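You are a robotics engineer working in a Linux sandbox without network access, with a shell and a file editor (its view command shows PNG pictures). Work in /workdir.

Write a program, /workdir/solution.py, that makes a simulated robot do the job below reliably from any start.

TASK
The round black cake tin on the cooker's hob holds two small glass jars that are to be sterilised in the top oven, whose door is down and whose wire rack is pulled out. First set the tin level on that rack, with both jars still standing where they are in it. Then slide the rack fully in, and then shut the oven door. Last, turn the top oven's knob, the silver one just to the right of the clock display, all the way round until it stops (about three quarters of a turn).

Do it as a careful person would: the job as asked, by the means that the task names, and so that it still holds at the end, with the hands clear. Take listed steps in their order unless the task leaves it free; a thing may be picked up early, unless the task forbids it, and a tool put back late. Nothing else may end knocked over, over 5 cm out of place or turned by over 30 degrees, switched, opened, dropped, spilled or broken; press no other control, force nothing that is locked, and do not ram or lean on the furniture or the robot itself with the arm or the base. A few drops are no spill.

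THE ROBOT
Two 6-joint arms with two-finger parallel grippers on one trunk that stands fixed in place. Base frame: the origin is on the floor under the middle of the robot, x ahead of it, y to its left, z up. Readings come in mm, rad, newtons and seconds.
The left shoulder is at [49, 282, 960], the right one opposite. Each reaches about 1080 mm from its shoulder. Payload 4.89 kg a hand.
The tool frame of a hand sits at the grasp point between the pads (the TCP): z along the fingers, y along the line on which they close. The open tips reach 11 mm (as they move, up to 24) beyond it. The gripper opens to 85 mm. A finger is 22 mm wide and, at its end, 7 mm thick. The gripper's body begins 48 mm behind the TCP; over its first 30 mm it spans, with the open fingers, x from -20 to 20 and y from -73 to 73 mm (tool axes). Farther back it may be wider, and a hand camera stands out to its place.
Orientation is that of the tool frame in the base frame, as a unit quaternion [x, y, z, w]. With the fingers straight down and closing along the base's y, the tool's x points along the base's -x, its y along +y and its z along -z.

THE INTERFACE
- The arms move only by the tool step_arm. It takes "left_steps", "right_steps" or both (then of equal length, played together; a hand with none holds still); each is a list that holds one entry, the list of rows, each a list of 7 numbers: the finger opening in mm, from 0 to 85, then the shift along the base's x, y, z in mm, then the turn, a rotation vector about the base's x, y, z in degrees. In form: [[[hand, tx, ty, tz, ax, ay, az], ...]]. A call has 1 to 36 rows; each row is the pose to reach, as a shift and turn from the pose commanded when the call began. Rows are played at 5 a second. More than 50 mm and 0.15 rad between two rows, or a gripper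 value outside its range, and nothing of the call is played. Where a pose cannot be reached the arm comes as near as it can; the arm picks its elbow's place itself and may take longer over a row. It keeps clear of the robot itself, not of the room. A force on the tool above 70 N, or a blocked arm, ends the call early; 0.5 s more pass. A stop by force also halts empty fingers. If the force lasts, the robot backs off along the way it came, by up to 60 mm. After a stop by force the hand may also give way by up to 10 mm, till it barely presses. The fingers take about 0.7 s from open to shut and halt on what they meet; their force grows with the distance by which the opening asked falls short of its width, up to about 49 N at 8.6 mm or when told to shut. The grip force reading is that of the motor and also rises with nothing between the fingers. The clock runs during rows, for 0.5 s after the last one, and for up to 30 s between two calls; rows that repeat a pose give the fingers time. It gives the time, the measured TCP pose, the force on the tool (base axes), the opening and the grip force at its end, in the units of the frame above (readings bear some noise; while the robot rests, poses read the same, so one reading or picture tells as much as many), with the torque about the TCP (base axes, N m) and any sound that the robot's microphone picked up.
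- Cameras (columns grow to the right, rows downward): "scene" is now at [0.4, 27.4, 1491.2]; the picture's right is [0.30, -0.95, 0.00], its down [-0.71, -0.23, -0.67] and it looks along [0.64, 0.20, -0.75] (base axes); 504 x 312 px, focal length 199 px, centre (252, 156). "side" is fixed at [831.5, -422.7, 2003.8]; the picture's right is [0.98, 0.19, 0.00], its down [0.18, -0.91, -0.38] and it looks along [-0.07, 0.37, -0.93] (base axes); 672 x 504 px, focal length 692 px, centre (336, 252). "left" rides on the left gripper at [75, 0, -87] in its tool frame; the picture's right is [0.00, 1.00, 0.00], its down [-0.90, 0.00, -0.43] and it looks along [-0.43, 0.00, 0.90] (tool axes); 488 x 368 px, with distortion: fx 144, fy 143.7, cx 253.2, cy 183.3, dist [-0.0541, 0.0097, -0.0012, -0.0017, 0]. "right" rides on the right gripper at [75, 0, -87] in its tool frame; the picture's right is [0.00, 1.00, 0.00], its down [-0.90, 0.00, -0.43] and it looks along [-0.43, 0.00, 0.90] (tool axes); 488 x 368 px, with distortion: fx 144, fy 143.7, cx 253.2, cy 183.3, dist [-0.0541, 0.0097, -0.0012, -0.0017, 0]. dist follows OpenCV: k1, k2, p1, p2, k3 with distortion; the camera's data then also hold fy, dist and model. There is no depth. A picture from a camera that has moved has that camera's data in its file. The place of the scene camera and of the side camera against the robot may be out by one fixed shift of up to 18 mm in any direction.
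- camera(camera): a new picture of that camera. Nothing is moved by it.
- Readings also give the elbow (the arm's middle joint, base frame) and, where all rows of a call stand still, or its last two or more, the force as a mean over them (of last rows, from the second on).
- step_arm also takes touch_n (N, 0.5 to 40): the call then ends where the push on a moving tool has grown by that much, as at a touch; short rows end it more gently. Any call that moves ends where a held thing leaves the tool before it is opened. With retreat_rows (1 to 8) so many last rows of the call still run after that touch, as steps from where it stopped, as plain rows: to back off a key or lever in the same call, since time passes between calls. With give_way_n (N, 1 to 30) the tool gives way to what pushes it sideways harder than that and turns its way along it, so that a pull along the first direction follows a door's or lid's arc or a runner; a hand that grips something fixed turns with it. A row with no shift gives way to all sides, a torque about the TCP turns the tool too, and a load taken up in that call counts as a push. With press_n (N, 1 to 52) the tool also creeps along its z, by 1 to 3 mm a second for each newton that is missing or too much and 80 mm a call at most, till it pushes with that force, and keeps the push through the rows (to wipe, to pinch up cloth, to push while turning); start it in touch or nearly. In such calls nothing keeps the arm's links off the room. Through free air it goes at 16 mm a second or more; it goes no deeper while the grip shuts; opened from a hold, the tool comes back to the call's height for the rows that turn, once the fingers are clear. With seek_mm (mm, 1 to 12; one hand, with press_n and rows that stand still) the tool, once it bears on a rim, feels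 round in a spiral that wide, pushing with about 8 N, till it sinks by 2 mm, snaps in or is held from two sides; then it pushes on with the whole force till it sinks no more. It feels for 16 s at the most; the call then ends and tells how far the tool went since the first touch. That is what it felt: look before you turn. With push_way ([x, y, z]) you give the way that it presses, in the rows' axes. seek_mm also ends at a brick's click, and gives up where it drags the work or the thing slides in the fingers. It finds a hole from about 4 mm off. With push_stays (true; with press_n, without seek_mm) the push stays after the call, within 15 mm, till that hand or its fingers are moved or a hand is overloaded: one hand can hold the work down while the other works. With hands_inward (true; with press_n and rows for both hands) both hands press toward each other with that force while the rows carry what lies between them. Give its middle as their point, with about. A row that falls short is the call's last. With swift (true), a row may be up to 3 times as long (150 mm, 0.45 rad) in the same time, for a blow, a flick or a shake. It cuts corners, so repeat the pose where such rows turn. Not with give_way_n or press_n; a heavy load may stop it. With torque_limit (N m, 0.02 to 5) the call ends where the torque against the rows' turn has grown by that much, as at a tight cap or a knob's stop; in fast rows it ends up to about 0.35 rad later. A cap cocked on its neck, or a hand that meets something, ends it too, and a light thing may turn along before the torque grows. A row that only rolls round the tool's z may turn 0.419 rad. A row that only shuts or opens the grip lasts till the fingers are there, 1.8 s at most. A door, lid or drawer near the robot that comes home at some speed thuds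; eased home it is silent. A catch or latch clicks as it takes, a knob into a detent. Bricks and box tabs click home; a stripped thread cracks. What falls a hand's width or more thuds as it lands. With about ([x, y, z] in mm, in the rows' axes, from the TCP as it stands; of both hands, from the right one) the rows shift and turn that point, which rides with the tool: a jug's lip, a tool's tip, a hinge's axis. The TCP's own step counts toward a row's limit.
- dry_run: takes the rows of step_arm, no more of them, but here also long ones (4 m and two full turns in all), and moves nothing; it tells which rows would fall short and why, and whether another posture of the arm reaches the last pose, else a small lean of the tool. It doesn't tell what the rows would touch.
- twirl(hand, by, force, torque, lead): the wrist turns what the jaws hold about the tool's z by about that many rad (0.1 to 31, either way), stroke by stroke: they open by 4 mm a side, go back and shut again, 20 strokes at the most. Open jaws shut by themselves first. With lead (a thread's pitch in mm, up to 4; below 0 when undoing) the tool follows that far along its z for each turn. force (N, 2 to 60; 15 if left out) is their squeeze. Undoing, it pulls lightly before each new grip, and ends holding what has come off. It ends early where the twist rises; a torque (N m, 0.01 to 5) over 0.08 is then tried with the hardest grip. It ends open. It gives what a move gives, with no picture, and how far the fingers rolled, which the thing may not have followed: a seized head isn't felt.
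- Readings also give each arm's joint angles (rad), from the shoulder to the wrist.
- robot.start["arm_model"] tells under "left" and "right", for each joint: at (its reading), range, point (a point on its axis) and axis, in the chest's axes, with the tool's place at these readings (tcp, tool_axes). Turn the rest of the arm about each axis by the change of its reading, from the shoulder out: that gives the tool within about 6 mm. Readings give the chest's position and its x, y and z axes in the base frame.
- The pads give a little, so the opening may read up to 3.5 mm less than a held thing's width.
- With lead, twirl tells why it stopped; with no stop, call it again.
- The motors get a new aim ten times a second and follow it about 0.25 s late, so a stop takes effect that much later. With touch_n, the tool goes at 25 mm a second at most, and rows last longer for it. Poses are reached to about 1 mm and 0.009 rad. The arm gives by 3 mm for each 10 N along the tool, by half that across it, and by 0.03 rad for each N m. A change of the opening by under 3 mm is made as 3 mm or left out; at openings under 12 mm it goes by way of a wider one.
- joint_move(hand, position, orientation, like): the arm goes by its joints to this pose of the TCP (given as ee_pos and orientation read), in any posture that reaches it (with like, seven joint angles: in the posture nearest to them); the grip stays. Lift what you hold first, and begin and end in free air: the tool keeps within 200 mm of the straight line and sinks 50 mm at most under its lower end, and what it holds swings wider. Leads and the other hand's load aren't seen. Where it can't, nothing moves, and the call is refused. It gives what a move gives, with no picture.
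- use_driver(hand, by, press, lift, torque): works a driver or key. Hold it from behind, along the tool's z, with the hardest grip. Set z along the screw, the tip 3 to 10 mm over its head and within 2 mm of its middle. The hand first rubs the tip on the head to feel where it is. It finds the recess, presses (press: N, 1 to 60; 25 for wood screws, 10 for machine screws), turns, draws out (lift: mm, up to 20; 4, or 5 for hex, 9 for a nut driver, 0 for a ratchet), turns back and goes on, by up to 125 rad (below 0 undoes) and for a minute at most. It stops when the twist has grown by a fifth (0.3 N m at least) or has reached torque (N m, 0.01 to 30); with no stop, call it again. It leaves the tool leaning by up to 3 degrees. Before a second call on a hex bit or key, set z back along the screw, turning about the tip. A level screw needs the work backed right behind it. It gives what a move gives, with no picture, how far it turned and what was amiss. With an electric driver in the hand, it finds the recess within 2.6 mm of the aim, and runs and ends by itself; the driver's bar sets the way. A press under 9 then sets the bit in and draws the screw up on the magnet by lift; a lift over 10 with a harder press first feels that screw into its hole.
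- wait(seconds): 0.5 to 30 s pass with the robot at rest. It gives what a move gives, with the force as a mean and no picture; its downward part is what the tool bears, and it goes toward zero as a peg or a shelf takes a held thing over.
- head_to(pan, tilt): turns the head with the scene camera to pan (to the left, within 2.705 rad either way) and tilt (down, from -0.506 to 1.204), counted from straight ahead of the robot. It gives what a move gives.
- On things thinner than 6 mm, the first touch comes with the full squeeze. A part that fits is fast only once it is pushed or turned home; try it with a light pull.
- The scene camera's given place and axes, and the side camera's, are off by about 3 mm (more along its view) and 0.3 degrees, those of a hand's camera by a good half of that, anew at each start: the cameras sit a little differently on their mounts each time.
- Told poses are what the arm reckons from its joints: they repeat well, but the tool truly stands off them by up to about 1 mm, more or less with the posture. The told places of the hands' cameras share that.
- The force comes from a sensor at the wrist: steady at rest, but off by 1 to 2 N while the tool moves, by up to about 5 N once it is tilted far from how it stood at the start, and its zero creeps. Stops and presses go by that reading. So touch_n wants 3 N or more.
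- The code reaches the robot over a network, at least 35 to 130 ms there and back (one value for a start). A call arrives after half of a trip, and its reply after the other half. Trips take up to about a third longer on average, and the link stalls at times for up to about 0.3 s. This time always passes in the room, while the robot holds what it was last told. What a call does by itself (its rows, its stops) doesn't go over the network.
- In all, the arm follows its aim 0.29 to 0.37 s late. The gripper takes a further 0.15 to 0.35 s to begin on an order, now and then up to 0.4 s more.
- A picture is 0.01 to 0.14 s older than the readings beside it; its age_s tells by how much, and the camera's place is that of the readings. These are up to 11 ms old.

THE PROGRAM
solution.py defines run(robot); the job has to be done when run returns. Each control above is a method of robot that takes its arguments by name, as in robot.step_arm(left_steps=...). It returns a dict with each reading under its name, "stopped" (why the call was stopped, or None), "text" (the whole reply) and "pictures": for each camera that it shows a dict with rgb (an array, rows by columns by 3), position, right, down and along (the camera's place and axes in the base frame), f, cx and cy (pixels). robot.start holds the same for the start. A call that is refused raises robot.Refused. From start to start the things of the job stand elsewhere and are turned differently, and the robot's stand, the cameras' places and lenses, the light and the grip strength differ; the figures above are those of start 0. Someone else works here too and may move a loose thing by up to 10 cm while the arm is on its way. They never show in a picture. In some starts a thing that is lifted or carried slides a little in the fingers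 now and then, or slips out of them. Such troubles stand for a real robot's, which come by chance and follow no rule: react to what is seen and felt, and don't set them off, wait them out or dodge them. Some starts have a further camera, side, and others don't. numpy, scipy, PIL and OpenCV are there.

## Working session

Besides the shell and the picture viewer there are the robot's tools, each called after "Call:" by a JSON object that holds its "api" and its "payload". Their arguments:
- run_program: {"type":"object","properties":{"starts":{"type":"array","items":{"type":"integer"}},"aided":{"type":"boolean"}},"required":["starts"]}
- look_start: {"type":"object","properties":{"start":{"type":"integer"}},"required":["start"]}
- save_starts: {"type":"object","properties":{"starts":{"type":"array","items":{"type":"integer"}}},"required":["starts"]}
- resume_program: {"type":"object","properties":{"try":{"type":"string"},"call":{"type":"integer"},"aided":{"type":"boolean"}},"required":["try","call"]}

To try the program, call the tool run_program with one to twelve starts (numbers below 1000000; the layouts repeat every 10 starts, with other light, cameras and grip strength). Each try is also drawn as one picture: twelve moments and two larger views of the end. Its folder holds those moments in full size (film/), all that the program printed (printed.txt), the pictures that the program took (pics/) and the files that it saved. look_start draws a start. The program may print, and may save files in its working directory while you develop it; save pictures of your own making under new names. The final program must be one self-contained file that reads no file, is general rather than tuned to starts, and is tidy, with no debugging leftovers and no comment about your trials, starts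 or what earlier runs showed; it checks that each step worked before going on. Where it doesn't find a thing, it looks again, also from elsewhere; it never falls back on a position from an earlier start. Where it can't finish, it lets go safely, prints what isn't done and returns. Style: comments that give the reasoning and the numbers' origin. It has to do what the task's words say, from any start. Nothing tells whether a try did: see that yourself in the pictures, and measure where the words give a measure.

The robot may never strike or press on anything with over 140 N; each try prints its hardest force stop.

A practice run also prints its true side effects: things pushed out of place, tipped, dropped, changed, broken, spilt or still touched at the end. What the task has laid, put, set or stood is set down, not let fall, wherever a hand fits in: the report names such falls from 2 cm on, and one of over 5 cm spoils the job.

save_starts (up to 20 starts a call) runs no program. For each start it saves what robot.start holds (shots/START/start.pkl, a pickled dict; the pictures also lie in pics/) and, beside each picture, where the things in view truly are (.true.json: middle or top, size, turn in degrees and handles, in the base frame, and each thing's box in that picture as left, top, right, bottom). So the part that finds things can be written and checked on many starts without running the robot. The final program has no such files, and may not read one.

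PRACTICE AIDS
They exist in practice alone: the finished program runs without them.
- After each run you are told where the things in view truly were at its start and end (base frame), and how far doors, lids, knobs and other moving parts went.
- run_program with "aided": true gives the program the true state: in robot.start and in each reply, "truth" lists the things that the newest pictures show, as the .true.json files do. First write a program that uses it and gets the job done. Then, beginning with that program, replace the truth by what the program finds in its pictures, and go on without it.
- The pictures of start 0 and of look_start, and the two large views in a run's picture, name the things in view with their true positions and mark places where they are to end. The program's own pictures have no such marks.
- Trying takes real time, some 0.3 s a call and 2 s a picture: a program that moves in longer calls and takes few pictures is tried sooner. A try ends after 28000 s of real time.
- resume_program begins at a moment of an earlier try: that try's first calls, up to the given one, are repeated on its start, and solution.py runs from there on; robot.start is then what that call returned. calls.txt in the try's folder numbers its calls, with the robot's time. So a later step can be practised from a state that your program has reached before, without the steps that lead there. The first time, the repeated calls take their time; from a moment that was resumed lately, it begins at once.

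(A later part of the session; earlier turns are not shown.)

View /workdir/v/scene.png

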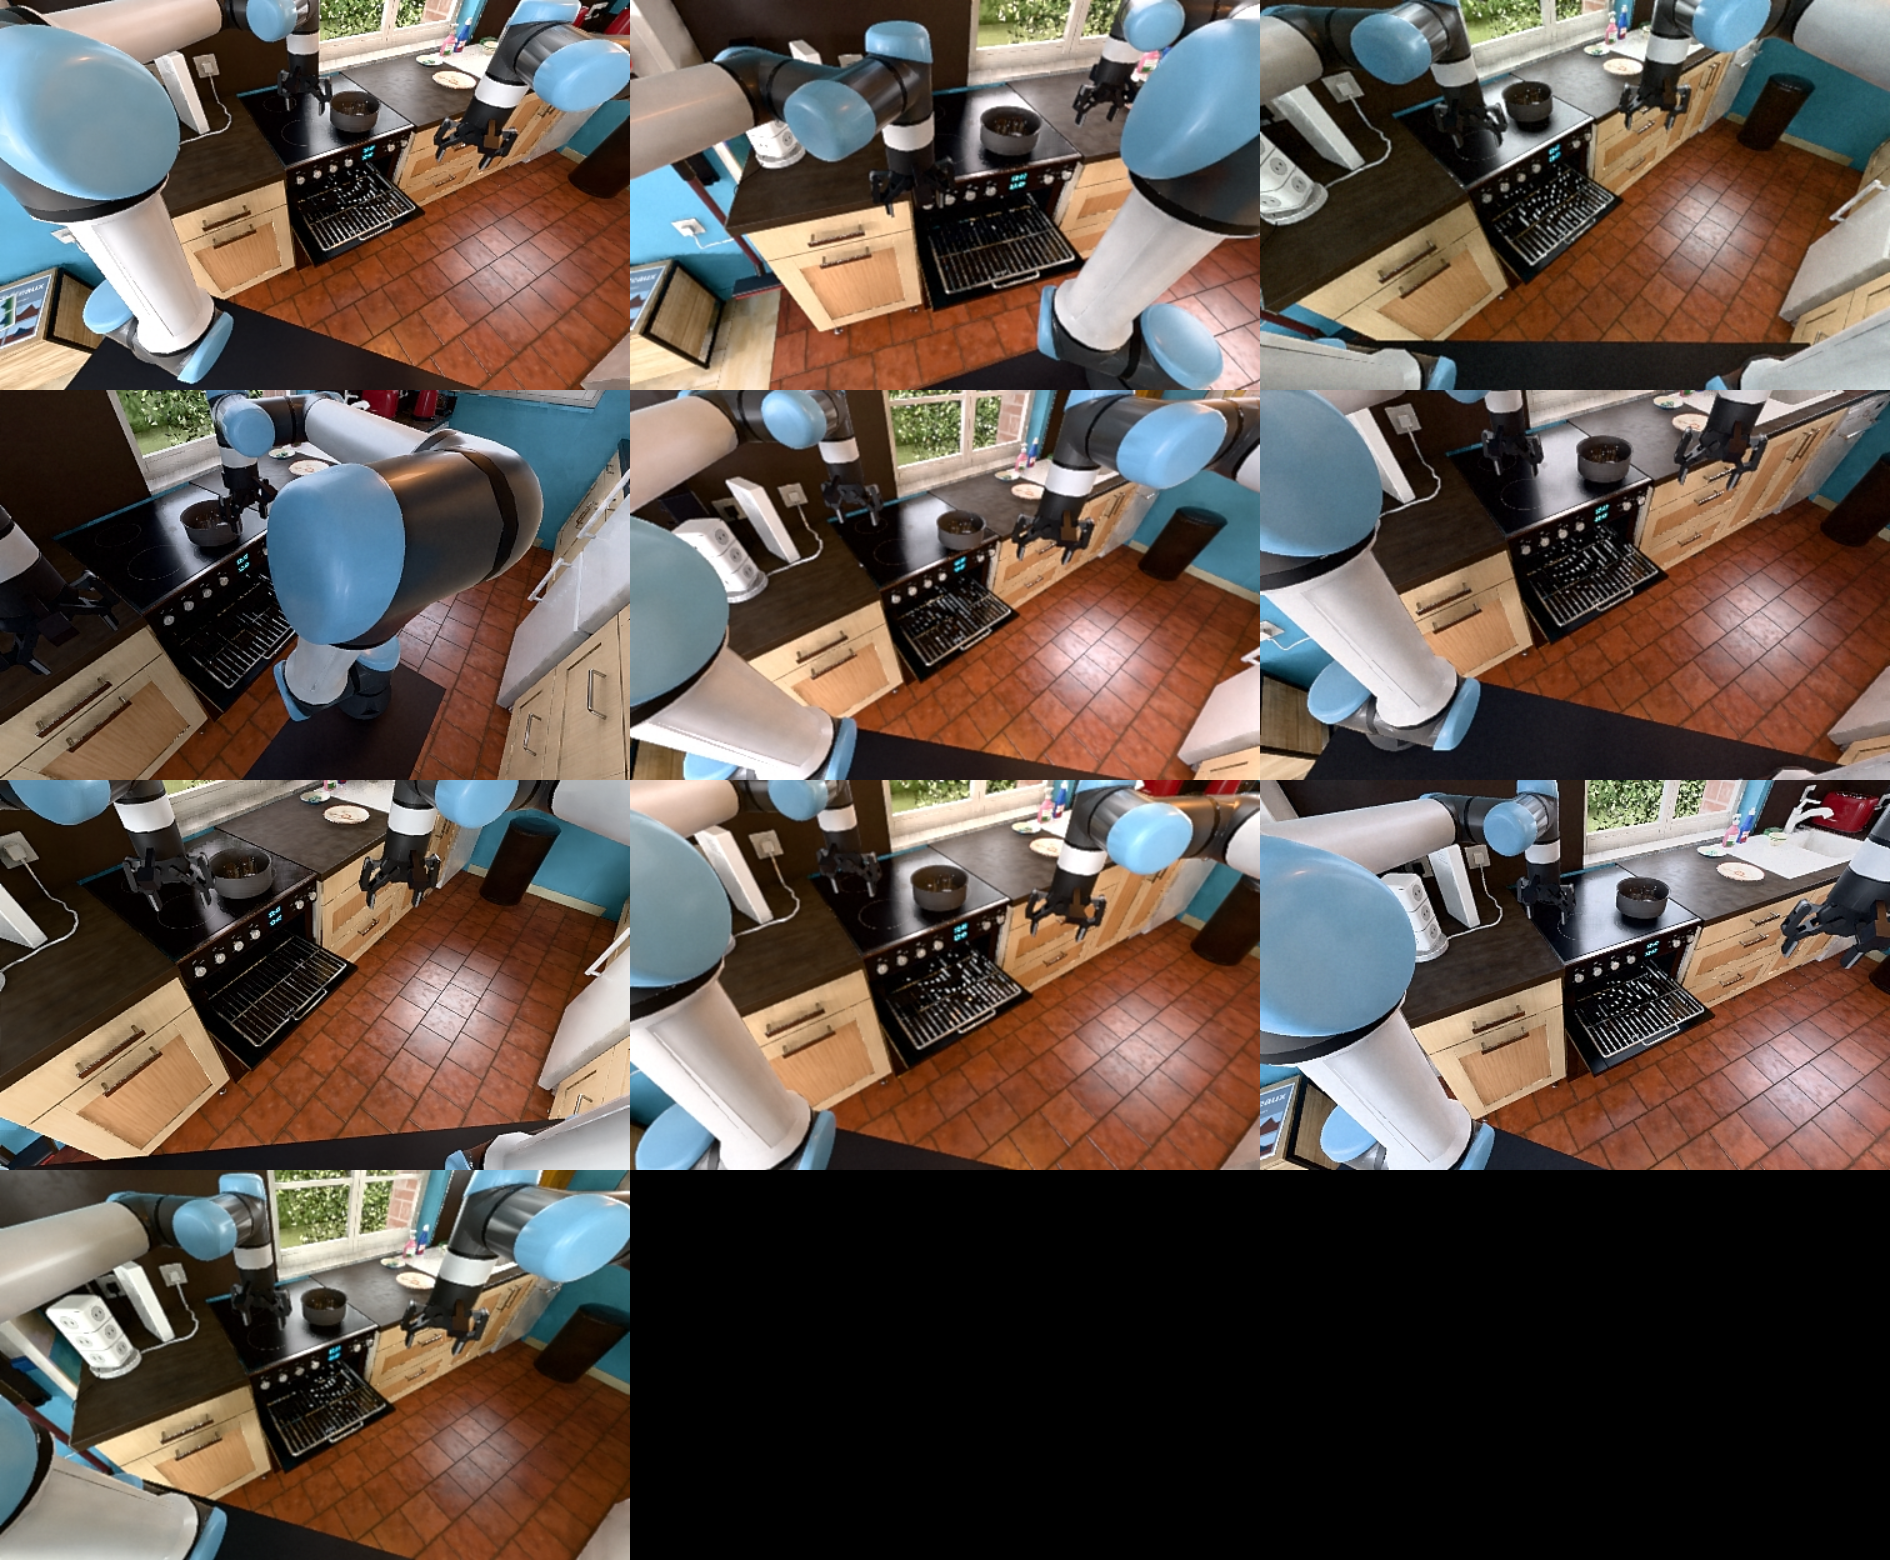

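View /workdir/v/side.png

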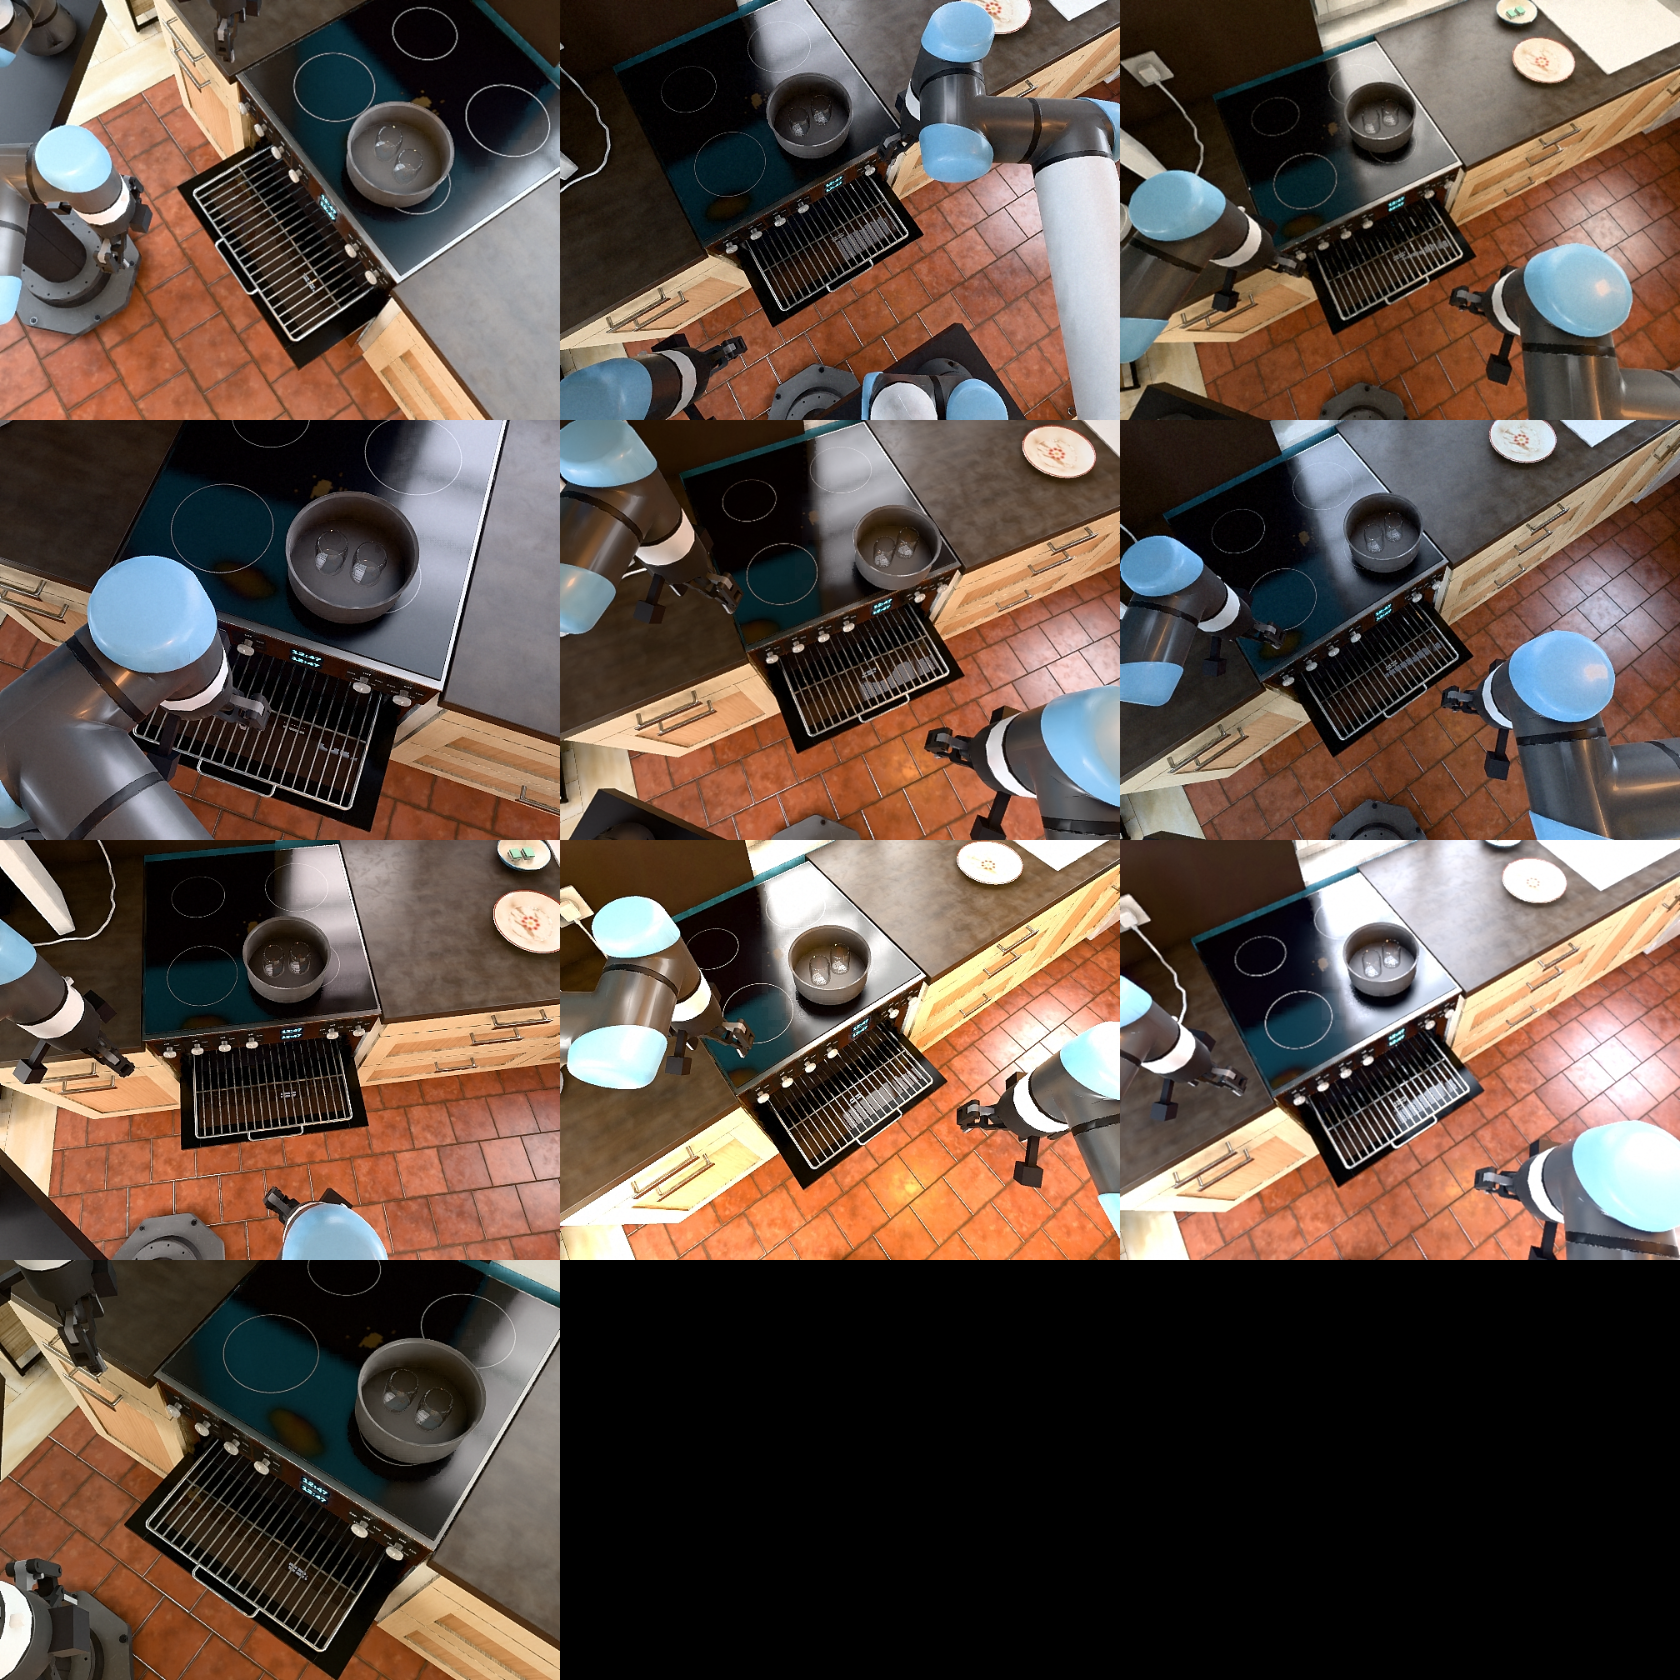

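```bash
cd /workdir; cat > lib0.py <<'E'
import numpy as np, cv2, pickle, json
from scipy.spatial.transform import Rotation as Rot
UP=np.array([0,0,1.0])
def unit(v):
    v=np.asarray(v,float); return v/np.linalg.norm(v)
def rot(axis,ang): return Rot.from_rotvec(unit(axis)*ang).as_matrix()
def rotvec(R): return Rot.from_matrix(R).as_rotvec()
def tool_axes(z,x):
    z=unit(z); x=unit(x-np.dot(x,z)*z); return np.column_stack([x,np.cross(z,x),z])
class Frame:
    def __init__(s,o,yaw):
        s.o=np.array([o[0],o[1],0.0]); s.yaw=yaw; s.R=rot(UP,yaw)
    def p(s,*q): return s.o+s.R@np.array(q if len(q)==3 else q[0],float)
    def inv(s,p): return (np.asarray(p,float)-s.o)@s.R
    def tool(s,pitch,yaw=0,roll=0):
        # pitch: deg below horizontal; roll 0 = camera below/behind
        p=np.radians(pitch)
        R=tool_axes([np.cos(p),0,-np.sin(p)],np.array([-np.sin(p),0,-np.cos(p)]))
        return s.R@rot(UP,np.radians(yaw))@R@rot(UP,np.radians(roll))
def truth_frame(things):
    for t in things:
        if t['name']=='top oven door':
            a=t['axis']; yaw=np.round(np.arctan2(a[0],-a[1])/(np.pi/4))*np.pi/4
            return Frame(t['pivot'],yaw)
class Arm:
    def __init__(s,robot,side):
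        s.r=robot; s.side=side; s.last=robot.start; s.open=85
    def get(s,k): return np.array(s.last[s.side+'_'+k],float)
    @property
    def pos(s): return s.get('ee_pos')
    @property
    def R(s): return Rot.from_quat(s.get('orientation')).as_matrix()
    def log(s,tag=''):
        print(tag,'t',s.last['time'],'p',s.pos,'F',s.get('wrist_force'),'T',s.get('torque'),'o',s.get('opening'),'g',s.get('grip_force'),'q',np.degrees(s.get('joint angles')).round(),'stop',s.last['stopped'],flush=True)
    def rows(s,rows,**kw):
        s.last=s.r.step_arm(**{s.side+'_steps':[[[float(x) for x in r] for r in rows]]},**kw); return s.last
    def move(s,p=None,R=None,step=40,astep=0.13,hold=1,**kw):
        p=s.pos if p is None else np.asarray(p,float); R=s.R if R is None else R
        while True:
            dp=p-s.pos; dr=rotvec(R@s.R.T)
            n=int(max(1,np.ceil(np.linalg.norm(dp)/step),np.ceil(np.linalg.norm(dr)/astep)))
            rows=[[s.open,*(dp*i/n),*np.degrees(dr*i/n)] for i in range(1,n+1)]
            rows+=[rows[-1]]*hold
            s.rows(rows[:36],**kw)
            if n<=36 or s.last['stopped']: return s.last
    def grip(s,o,n=1):
        s.open=o; return s.rows([[o,0,0,0,0,0,0]]*n)
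    def jmove(s,p,R,like=None):
        kw={} if like is None else {'like':[float(x) for x in like]}
        s.last=s.r.joint_move(hand=s.side,position=[float(x) for x in p],orientation=[float(x) for x in Rot.from_matrix(R).as_quat()],**kw); return s.last
E
cat > kin.py <<'E'
from lib0 import *
st=pickle.load(open('shots/0/start.pkl','rb'))
for side in ['left','right']:
    m=st['arm_model'][side]
    P=np.array(m['point']);A=np.array(m['axis']);q=np.array(m['at'])
    tcp=np.array(m['tcp']);T=np.array(m['tool_axes']).T
    for j in range(6,-1,-1):
        if j==2: continue
        R=rot(A[j],-q[j])
        for k in range(j+1,7):
            P[k]=P[j]+R@(P[k]-P[j]);A[k]=R@A[k]
        tcp=P[j]+R@(tcp-P[j]);T=R@T
    print(side);print(P.round(1));print(A.round(3));print(tcp.round(1));print(T.round(3))
E
python3 kin.py
```

```text
left
[[ 60.  420.    0. ]
 [ 60.  282.    0. ]
 [ 60.  282.    0. ]
 [ 60.  413.  425. ]
 [ 60.1 413.  817. ]
 [ 60.  286.  817. ]
 [160.1 186.  817. ]]
[[ 0.  0. -1.]
 [-0.  1.  0.]
 [ 0.  0.  0.]
 [-0.  1. -0.]
 [ 0. -1.  0.]
 [ 1.  0. -0.]
 [-0.  1. -0.]]
[160.1  43.9 817. ]
[[-1. -0.  0.]
 [-0. -0. -1.]
 [ 0. -1.  0.]]
right
[[  60. -420.    0.]
 [  60. -282.    0.]
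 [  60. -282.    0.]
 [  60. -413.  425.]
 [  60. -413.  817.]
 [  60. -286.  817.]
 [ 160. -186.  817.]]
[[ 0.  0.  1.]
 [-0.  1.  0.]
 [ 0.  0.  0.]
 [-0.  1.  0.]
 [ 0. -1.  0.]
 [-1. -0. -0.]
 [-0.  1.  0.]]
[160. -44. 817.]
[[-1.  0. -0.]
 [-0. -0.  1.]
 [ 0.  1.  0.]]
```

```bash
cd /workdir; cat > ex1.py <<'E'
def run(robot):
    print(robot.start.keys())
    F=truth_frame(robot.start['truth'])
    a=Arm(robot,'right')
    import time
    def pic(c='right'):
        r=robot.camera(camera=c); return r
    t0=time.time()
    a.move(F.p(-250,-50,1150),F.tool(90)); a.log('A'); print(a.last.keys(),list(a.last['pictures'])); print(a.last['text']); print(time.time()-t0)
    r=pic(); print(r.keys(), r['text'])
    a.move(F.p(40,-93,1130),F.tool(90)); a.log('B'); pic(); pic('scene')
    a.move(F.p(-200,0,1000),F.tool(55)); a.log('C'); pic()
    a.move(F.p(-150,-100,900),F.tool(30)); a.log('D'); pic()
    a.move(F.p(-100,-175,842),F.tool(10)); a.log('E'); pic(); pic('scene'); pic('side')
    a.move(F.p(-150,-100,740),F.tool(30)); a.log('F'); pic()
    a.move(F.p(-230,0,720),F.tool(80)); a.log('G'); pic()
    a.move(F.p(-200,-330,720),F.tool(45,70)); a.log('H'); pic()
    a.move(F.p(-200,-350,560),F.tool(20,70)); a.log('I'); pic(); pic('scene'); pic('side')
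E
cat lib0.py ex1.py > solution.py
```

```text
(no output)
```

Call:
{"api": "run_program", "payload": {"starts": [0], "aided": true}}

```text
start 0: the program ran to its end; ended at 19 s after 23 calls; force stops 0; side effects: none; picture: runs/002_start0/film.png
truly, at the start (base frame, mm): cake tin middle [966.0, 151.0, 948.0], turned -135.0 degrees; top oven rack top [806.0, 113.0, 610.0], turned -45.0 degrees; top oven rack middle [805.0, 112.0, 606.0], slid to 260.0 (shut 0.0, open 260.0); top oven door middle [720.0, 27.0, 553.0], turned to 88.0 degrees (shut 0.0, open 88.0); top oven knob middle [911.0, -30.0, 842.0], turned to -0.0 degrees (shut 0.0, open 280.0); front left ring knob middle [614.0, 267.0, 842.0], turned to -0.0 degrees (shut 0.0, open 200.0); front right ring knob middle [663.0, 218.0, 842.0], turned to -0.0 degrees (shut 0.0, open 200.0); rear left ring knob middle [713.0, 168.0, 842.0], turned to -0.0 degrees (shut 0.0, open 200.0); rear right ring knob middle [762.0, 119.0, 842.0], turned to -0.0 degrees (shut 0.0, open 200.0); yoghurt jar middle [943.0, 174.0, 949.0], turned -135.0 degrees; yoghurt jar middle [989.0, 129.0, 949.0], turned -135.0 degrees
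truly, at the end (base frame, mm): cake tin middle [966.0, 151.0, 948.0], turned -135.0 degrees; top oven rack top [806.0, 113.0, 610.0], turned -45.0 degrees; top oven rack middle [805.0, 112.0, 606.0], slid to 260.0 (shut 0.0, open 260.0); top oven door middle [720.0, 27.0, 553.0], turned to 88.0 degrees (shut 0.0, open 88.0); top oven knob middle [911.0, -30.0, 842.0], turned to -0.0 degrees (shut 0.0, open 280.0); main oven knob middle [960.0, -79.0, 842.0], turned to -0.0 degrees (shut 0.0, open 280.0); front left ring knob middle [614.0, 267.0, 842.0], turned to -0.0 degrees (shut 0.0, open 200.0); front right ring knob middle [663.0, 218.0, 842.0], turned to -0.0 degrees (shut 0.0, open 200.0); rear left ring knob middle [713.0, 168.0, 842.0], turned to -0.0 degrees (shut 0.0, open 200.0); rear right ring knob middle [762.0, 119.0, 842.0], turned to -0.0 degrees (shut 0.0, open 200.0); yoghurt jar middle [943.0, 174.0, 949.0], turned -135.0 degrees; yoghurt jar middle [989.0, 129.0, 949.0], turned -135.0 degrees
truly, parts that move: top oven rack slides from 0 (shut) to 260 (open) mm: 260 at the start, 260 to 260 on the way, 260 at the end; top oven door turns from 0 (shut) to 88 (open) degrees: 88 at the start, 88 to 88 on the way, 88 at the end; top oven knob turns from 0 (shut) to 280 (open) degrees: -0 at the start, -0 to -0 on the way, -0 at the end; front left ring knob turns from 0 (shut) to 200 (open) degrees: -0 at the start, -0 to -0 on the way, -0 at the end; front right ring knob turns from 0 (shut) to 200 (open) degrees: -0 at the start, -0 to -0 on the way, -0 at the end; rear left ring knob turns from 0 (shut) to 200 (open) degrees: -0 at the start, -0 to -0 on the way, -0 at the end; rear right ring knob turns from 0 (shut) to 200 (open) degrees: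 -0 at the start, -0 to -0 on the way, -0 at the end; main oven knob turns from 0 (shut) to 280 (open) degrees: -0 at the start, -0 to -0 on the way, -0 at the end
T [-0.03  0.05 -0.03] o 85.3 g 0.1 q [ 17.  25.   0.  58.  83.  90. -28.] stop None
dict_keys(['stopped', 'text', 'time', 'left_ee_pos', 'left_orientation', 'left_wrist_force', 'left_torque', 'left_opening', 'left_grip_force', 'left_joint angles', 'left_elbow', 'right_ee_pos', 'right_orientation', 'right_wrist_force', 'right_torque', 'right_opening', 'right_grip_force', 'right_joint angles', 'right_elbow', "right joints allow a turn about the tool's z of", 'chest position', 'chest axes', 'head pan, tilt', 'truth', 'pictures']) []
time: 2.4
left_ee_pos: [617.6, 241.0, 1128.3]
left_orientation: [0.0, 1.0, 0.0, 0.0]
left_wrist_force: [-0.2, 0.3, 0.4]
left_torque: [-0.03, -0.02, 0.01]
left_opening: 85.3
left_grip_force: 0.0
left_joint angles: [0.08, 0.185, 0.0, 1.405, 1.59, 1.571, 0.08]
left_elbow: [138.0, 406.9, 1377.8]
right_ee_pos: [662.0, -100.9, 1150.0]
right_orientation: [-0.383, 0.924, 0.001, 0.0]
right_wrist_force: [0.5, 0.3, -0.5]
right_torque: [-0.03, 0.05, -0.03]
right_opening: 85.3
right_grip_force: 0.1
right_joint angles: [0.288, 0.433, 0.0, 1.019, 1.454, 1.569, -0.496]
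right_elbow: [228.8, -363.2, 1346.0]
right joints allow a turn about the tool's z of: [3.491, -2.443]
chest position: [-0.1, -0.1, 959.9]
chest axes: [[1.0, 0.0001, 0.0001], [-0.0001, 1.0, 0.0], [-0.0001, 0.0, 1.0]]
head pan, tilt: [0.307, 0.841]
3.1065709590911865
dict_keys(['stopped', 'text', 'taken', 'truth', 'pictures']) taken
B t 4.2 p [ 767.7  -23.3 1141.3] F [0.  0.1 0.2] T [ 0.   -0.01  0.  ] o 85.3 g 0.1 q [ 20.  58.   0.   2.  60.  90. -25.] stop None
C t 6.5 p [662.2 -30.8 999.3] F [1.  1.  0.7] T [-0.15  0.11 -0.05] o 85.3 g 0.1 q [ 17.  21.   0. 102. 154.  75. -24.] stop None
D t 8.4 p [768.4 -65.1 900. ] F [1.4 1.  0.9] T [-0.2   0.11 -0.05] o 85.3 g 0.0 q [  7.  45.   0. 100. 199.  57. -21.] stop None
E t 10.0 p [857.3 -83.6 842.6] F [1.3 1.  0.6] T [-0.16  0.   -0.09] o 85.3 g 0.0 q [  3.  69.   0.  78. 223.  49.  -9.] stop None
F t 11.9 p [768.2 -65.9 739.4] F [1.8 1.1 0.7] T [-0.19  0.12  0.02] o 85.3 g 0.1 q [  7.  64.   0.  95. 213.  58. -21.] stop None
G t 14.4 p [641.6 -51.8 719.7] F [ 0.9  0.2 -0.2] T [-0.01  0.1   0.01] o 85.3 g 0.0 q [ 20.  45.   0.  98. 152.  86. -25.] stop None
H t 17.6 p [ 895.7 -263.6  720.3] F [1.  0.3 1.1] T [-0.14  0.01  0.17] o 85.3 g 0.0 q [  -8.   85.    0.   14.   70.   54. -133.] stop None
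I t 18.8 p [ 896.4 -264.8  704.5] F [1.5 0.3 0.7] T [-0.07  0.04  0.21] o 85.3 g 0.0 q [  -9.   92.    0.    2.   63.   52. -135.] stop None
```

```bash
cd /workdir; ls runs/002_start0 runs/002_start0/pics | tr '\n' ' '; cat runs/002_start0/calls.txt | cut -c1-150 | head -30; cat > mont.py <<'E'
import sys,cv2,numpy as np
out,cols,scale=sys.argv[1],int(sys.argv[2]),float(sys.argv[3])
ims=[cv2.imread(f) for f in sys.argv[4:]]
h,w=[int(x*scale) for x in ims[0].shape[:2]]
ims=[cv2.resize(i,(w,h),interpolation=cv2.INTER_CUBIC if scale>1 else cv2.INTER_AREA) for i in ims]
while len(ims)%cols: ims.append(ims[0]*0)
cv2.imwrite(out,np.vstack([np.hstack(ims[i:i+cols]) for i in range(0,len(ims),cols)]))
E
python3 mont.py v/a.png 3 1.3 runs/002_start0/pics/*_right.png
```

```text
runs/002_start0: calls.txt film film.png pics printed.txt solution.py  runs/002_start0/pics: 000_left.json 000_left.png 000_right.json 000_right.png 000_scene.json 000_scene.png 000_side.json 000_side.png 002_right.json 002_right.png 004_right.json 004_right.png 005_scene.json 005_scene.png 007_right.json 007_right.png 009_right.json 009_right.png 012_right.json 012_right.png 013_scene.json 013_scene.png 014_side.json 014_side.png 016_right.json 016_right.png 018_right.json 018_right.png 021_right.json 021_right.png 023_right.json 023_right.png 024_scene.json 024_scene.png 025_side.json 025_side.png 1 2.4 s step_arm
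2 2.4 s camera
3 4.2 s step_arm
4 4.3 s camera
5 4.3 s camera
6 6.5 s step_arm
7 6.6 s camera
8 8.4 s step_arm
9 8.4 s camera
10 10.0 s step_arm
11 10.0 s camera
12 10.1 s camera
13 10.1 s camera
14 11.9 s step_arm
15 12.0 s camera
16 14.4 s step_arm
17 14.4 s camera
18 17.6 s step_arm
19 17.6 s camera
20 18.8 s step_arm
21 18.9 s camera
22 18.9 s camera
23 19.0 s camera
```

View /workdir/v/a.png

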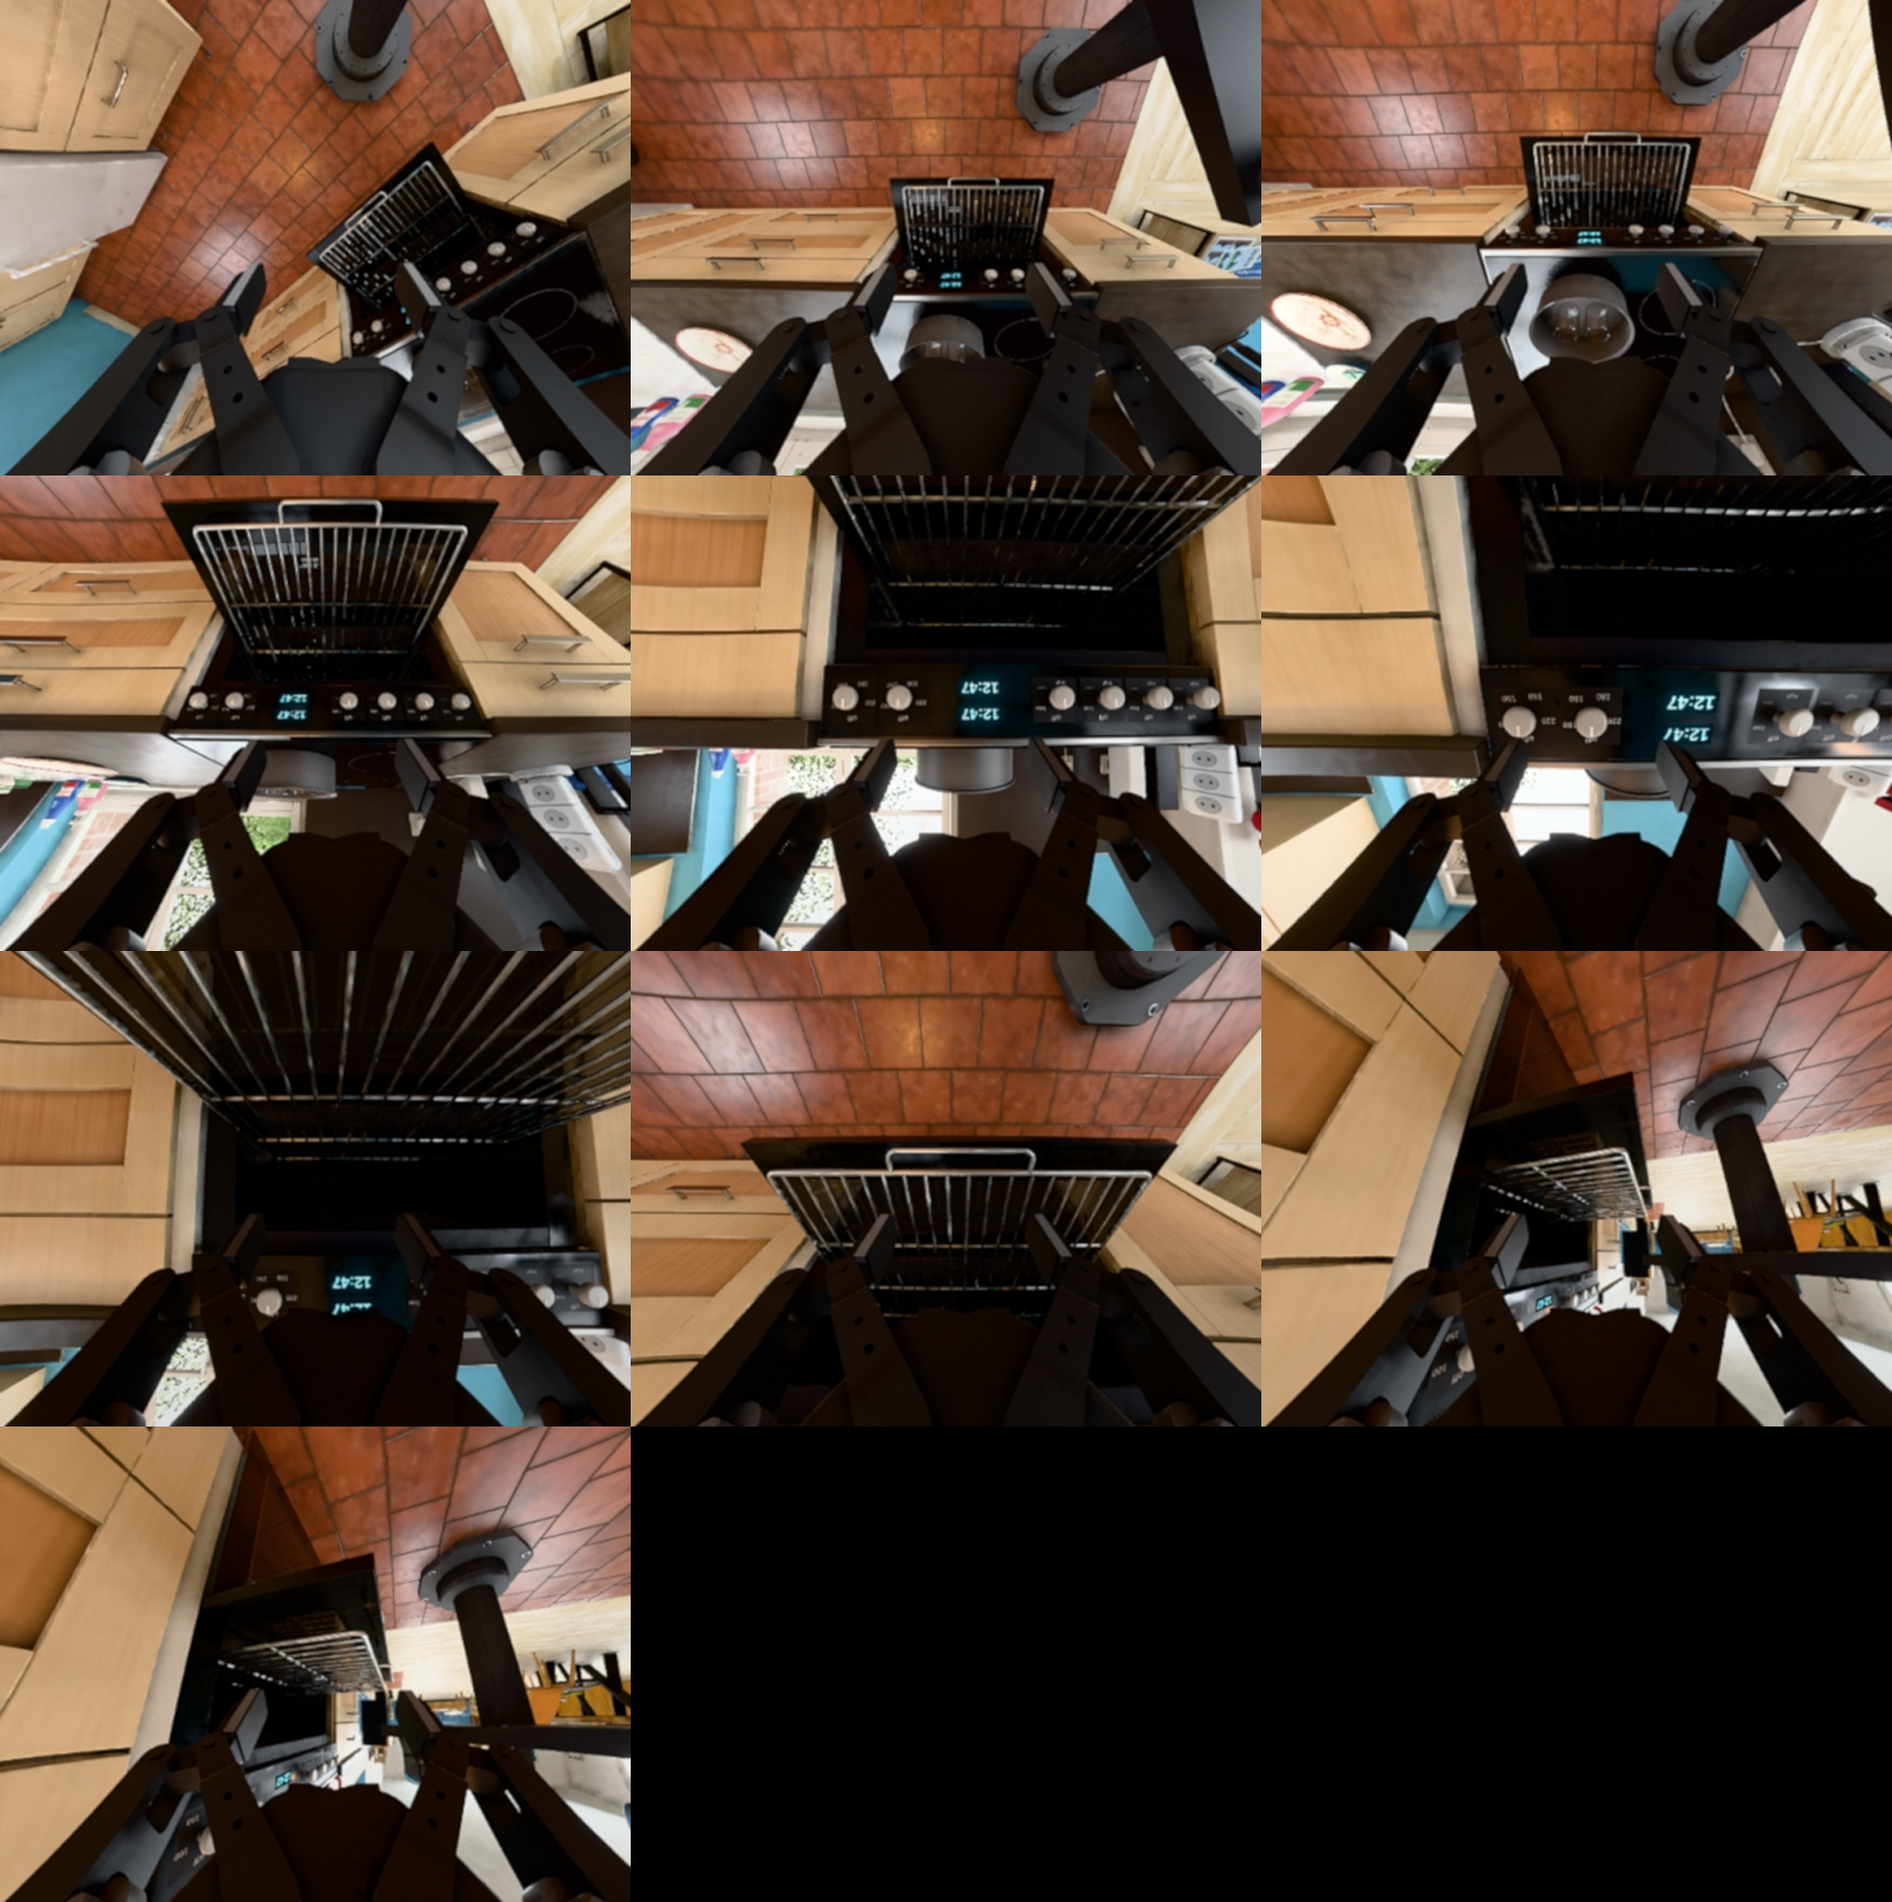

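```bash
cd /workdir; cat > vis.py <<'E'
from lib0 import *
def load(path):
    p=json.load(open(path+'.json'))
    p={k:(np.array(v) if isinstance(v,list) else v) for k,v in p.items()}
    p['rgb']=cv2.imread(path+'.png')[:,:,::-1].copy(); return p
def project(pic,P):
    P=np.asarray(P,float)-pic['position']
    z=P@pic['along']; zz=np.maximum(z,1e-3)
    x=P@pic['right']/zz; y=P@pic['down']/zz
    r2=x*x+y*y
    if 'dist' in pic:
        k1,k2,p1,p2,k3=pic['dist']
        g=1+r2*(k1+r2*(k2+r2*k3))
        x,y=x*g+2*p1*x*y+p2*(r2+2*x*x),y*g+p1*(r2+2*y*y)+2*p2*x*y
    uv=np.stack([pic['cx']+pic['f']*x,pic['cy']+pic.get('fy',pic['f'])*y],-1)
    uv[(z<1)|(r2>6)]=-1000
    return uv
def ray(pic,uv):
    uv=np.asarray(uv,float).reshape(-1,1,2)
    K=np.array([[pic['f'],0,pic['cx']],[0,pic.get('fy',pic['f']),pic['cy']],[0,0,1]])
    n=cv2.undistortPoints(uv,K,np.array(pic.get('dist',np.zeros(5)),float)).reshape(-1,2)
    d=n[:,:1]*pic['right']+n[:,1:]*pic['down']+pic['along']
    return d/np.linalg.norm(d,axis=1,keepdims=True)
def ortho(pic,F,plane,val,ar,br,res=1.0,grid=50,gain=1):
    # plane 'z': columns=-l, rows=-d ; plane 'd': columns=-l, rows=-z ; 'l': columns d, rows -z
    a=np.arange(ar[0],ar[1],res*np.sign(ar[1]-ar[0])); b=np.arange(br[0],br[1],res*np.sign(br[1]-br[0]))
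    A,B=np.meshgrid(a,b); V=np.full_like(A,val)
    Q={'z':[B,A,V],'d':[V,A,B],'l':[A,V,B]}[plane]
    P=np.stack(Q,-1)@F.R.T+F.o
    uv=project(pic,P).astype(np.float32)
    im=cv2.remap(pic['rgb'],uv[...,0],uv[...,1],cv2.INTER_CUBIC)
    im=(255*(im/255.)**(1/gain)).astype(np.uint8)
    if grid:
        for i,x in enumerate(a):
            if abs(x/grid-round(x/grid))*grid<res/2:
                im[::4,i]=(0,255,0); cv2.putText(im,str(round(x)),(i+2,12),0,0.4,(255,255,0))
        for i,x in enumerate(b):
            if abs(x/grid-round(x/grid))*grid<res/2:
                im[i,::4]=(0,255,0); cv2.putText(im,str(round(x)),(2,i-2),0,0.4,(255,255,0))
    return im
def save(n,im): cv2.imwrite(n,np.ascontiguousarray(im[:,:,::-1]))
E
python3 -c "
from vis import *
F=Frame([804,111],np.pi/4)
L=lambda n:load('runs/002_start0/pics/'+n)
a=ortho(L('007_right'),F,'z',607,(320,-320),(100,-280),.7,gain=1.6)
b=ortho(L('018_right'),F,'z',570,(320,-320),(-130,-280),.7,gain=1.6)
b2=ortho(L('002_right'),F,'z',570,(320,-320),(-130,-280),.7,gain=1.6)
c=ortho(L('009_right'),F,'d',-33,(320,-320),(930,770),.7,gain=1.6)
d=ortho(L('012_right'),F,'d',-9,(320,-320),(930,770),.7,gain=1.6)
save('v/a.png',np.vstack([a,b,b2,c,d]))
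"
```

```text
(no output)
```

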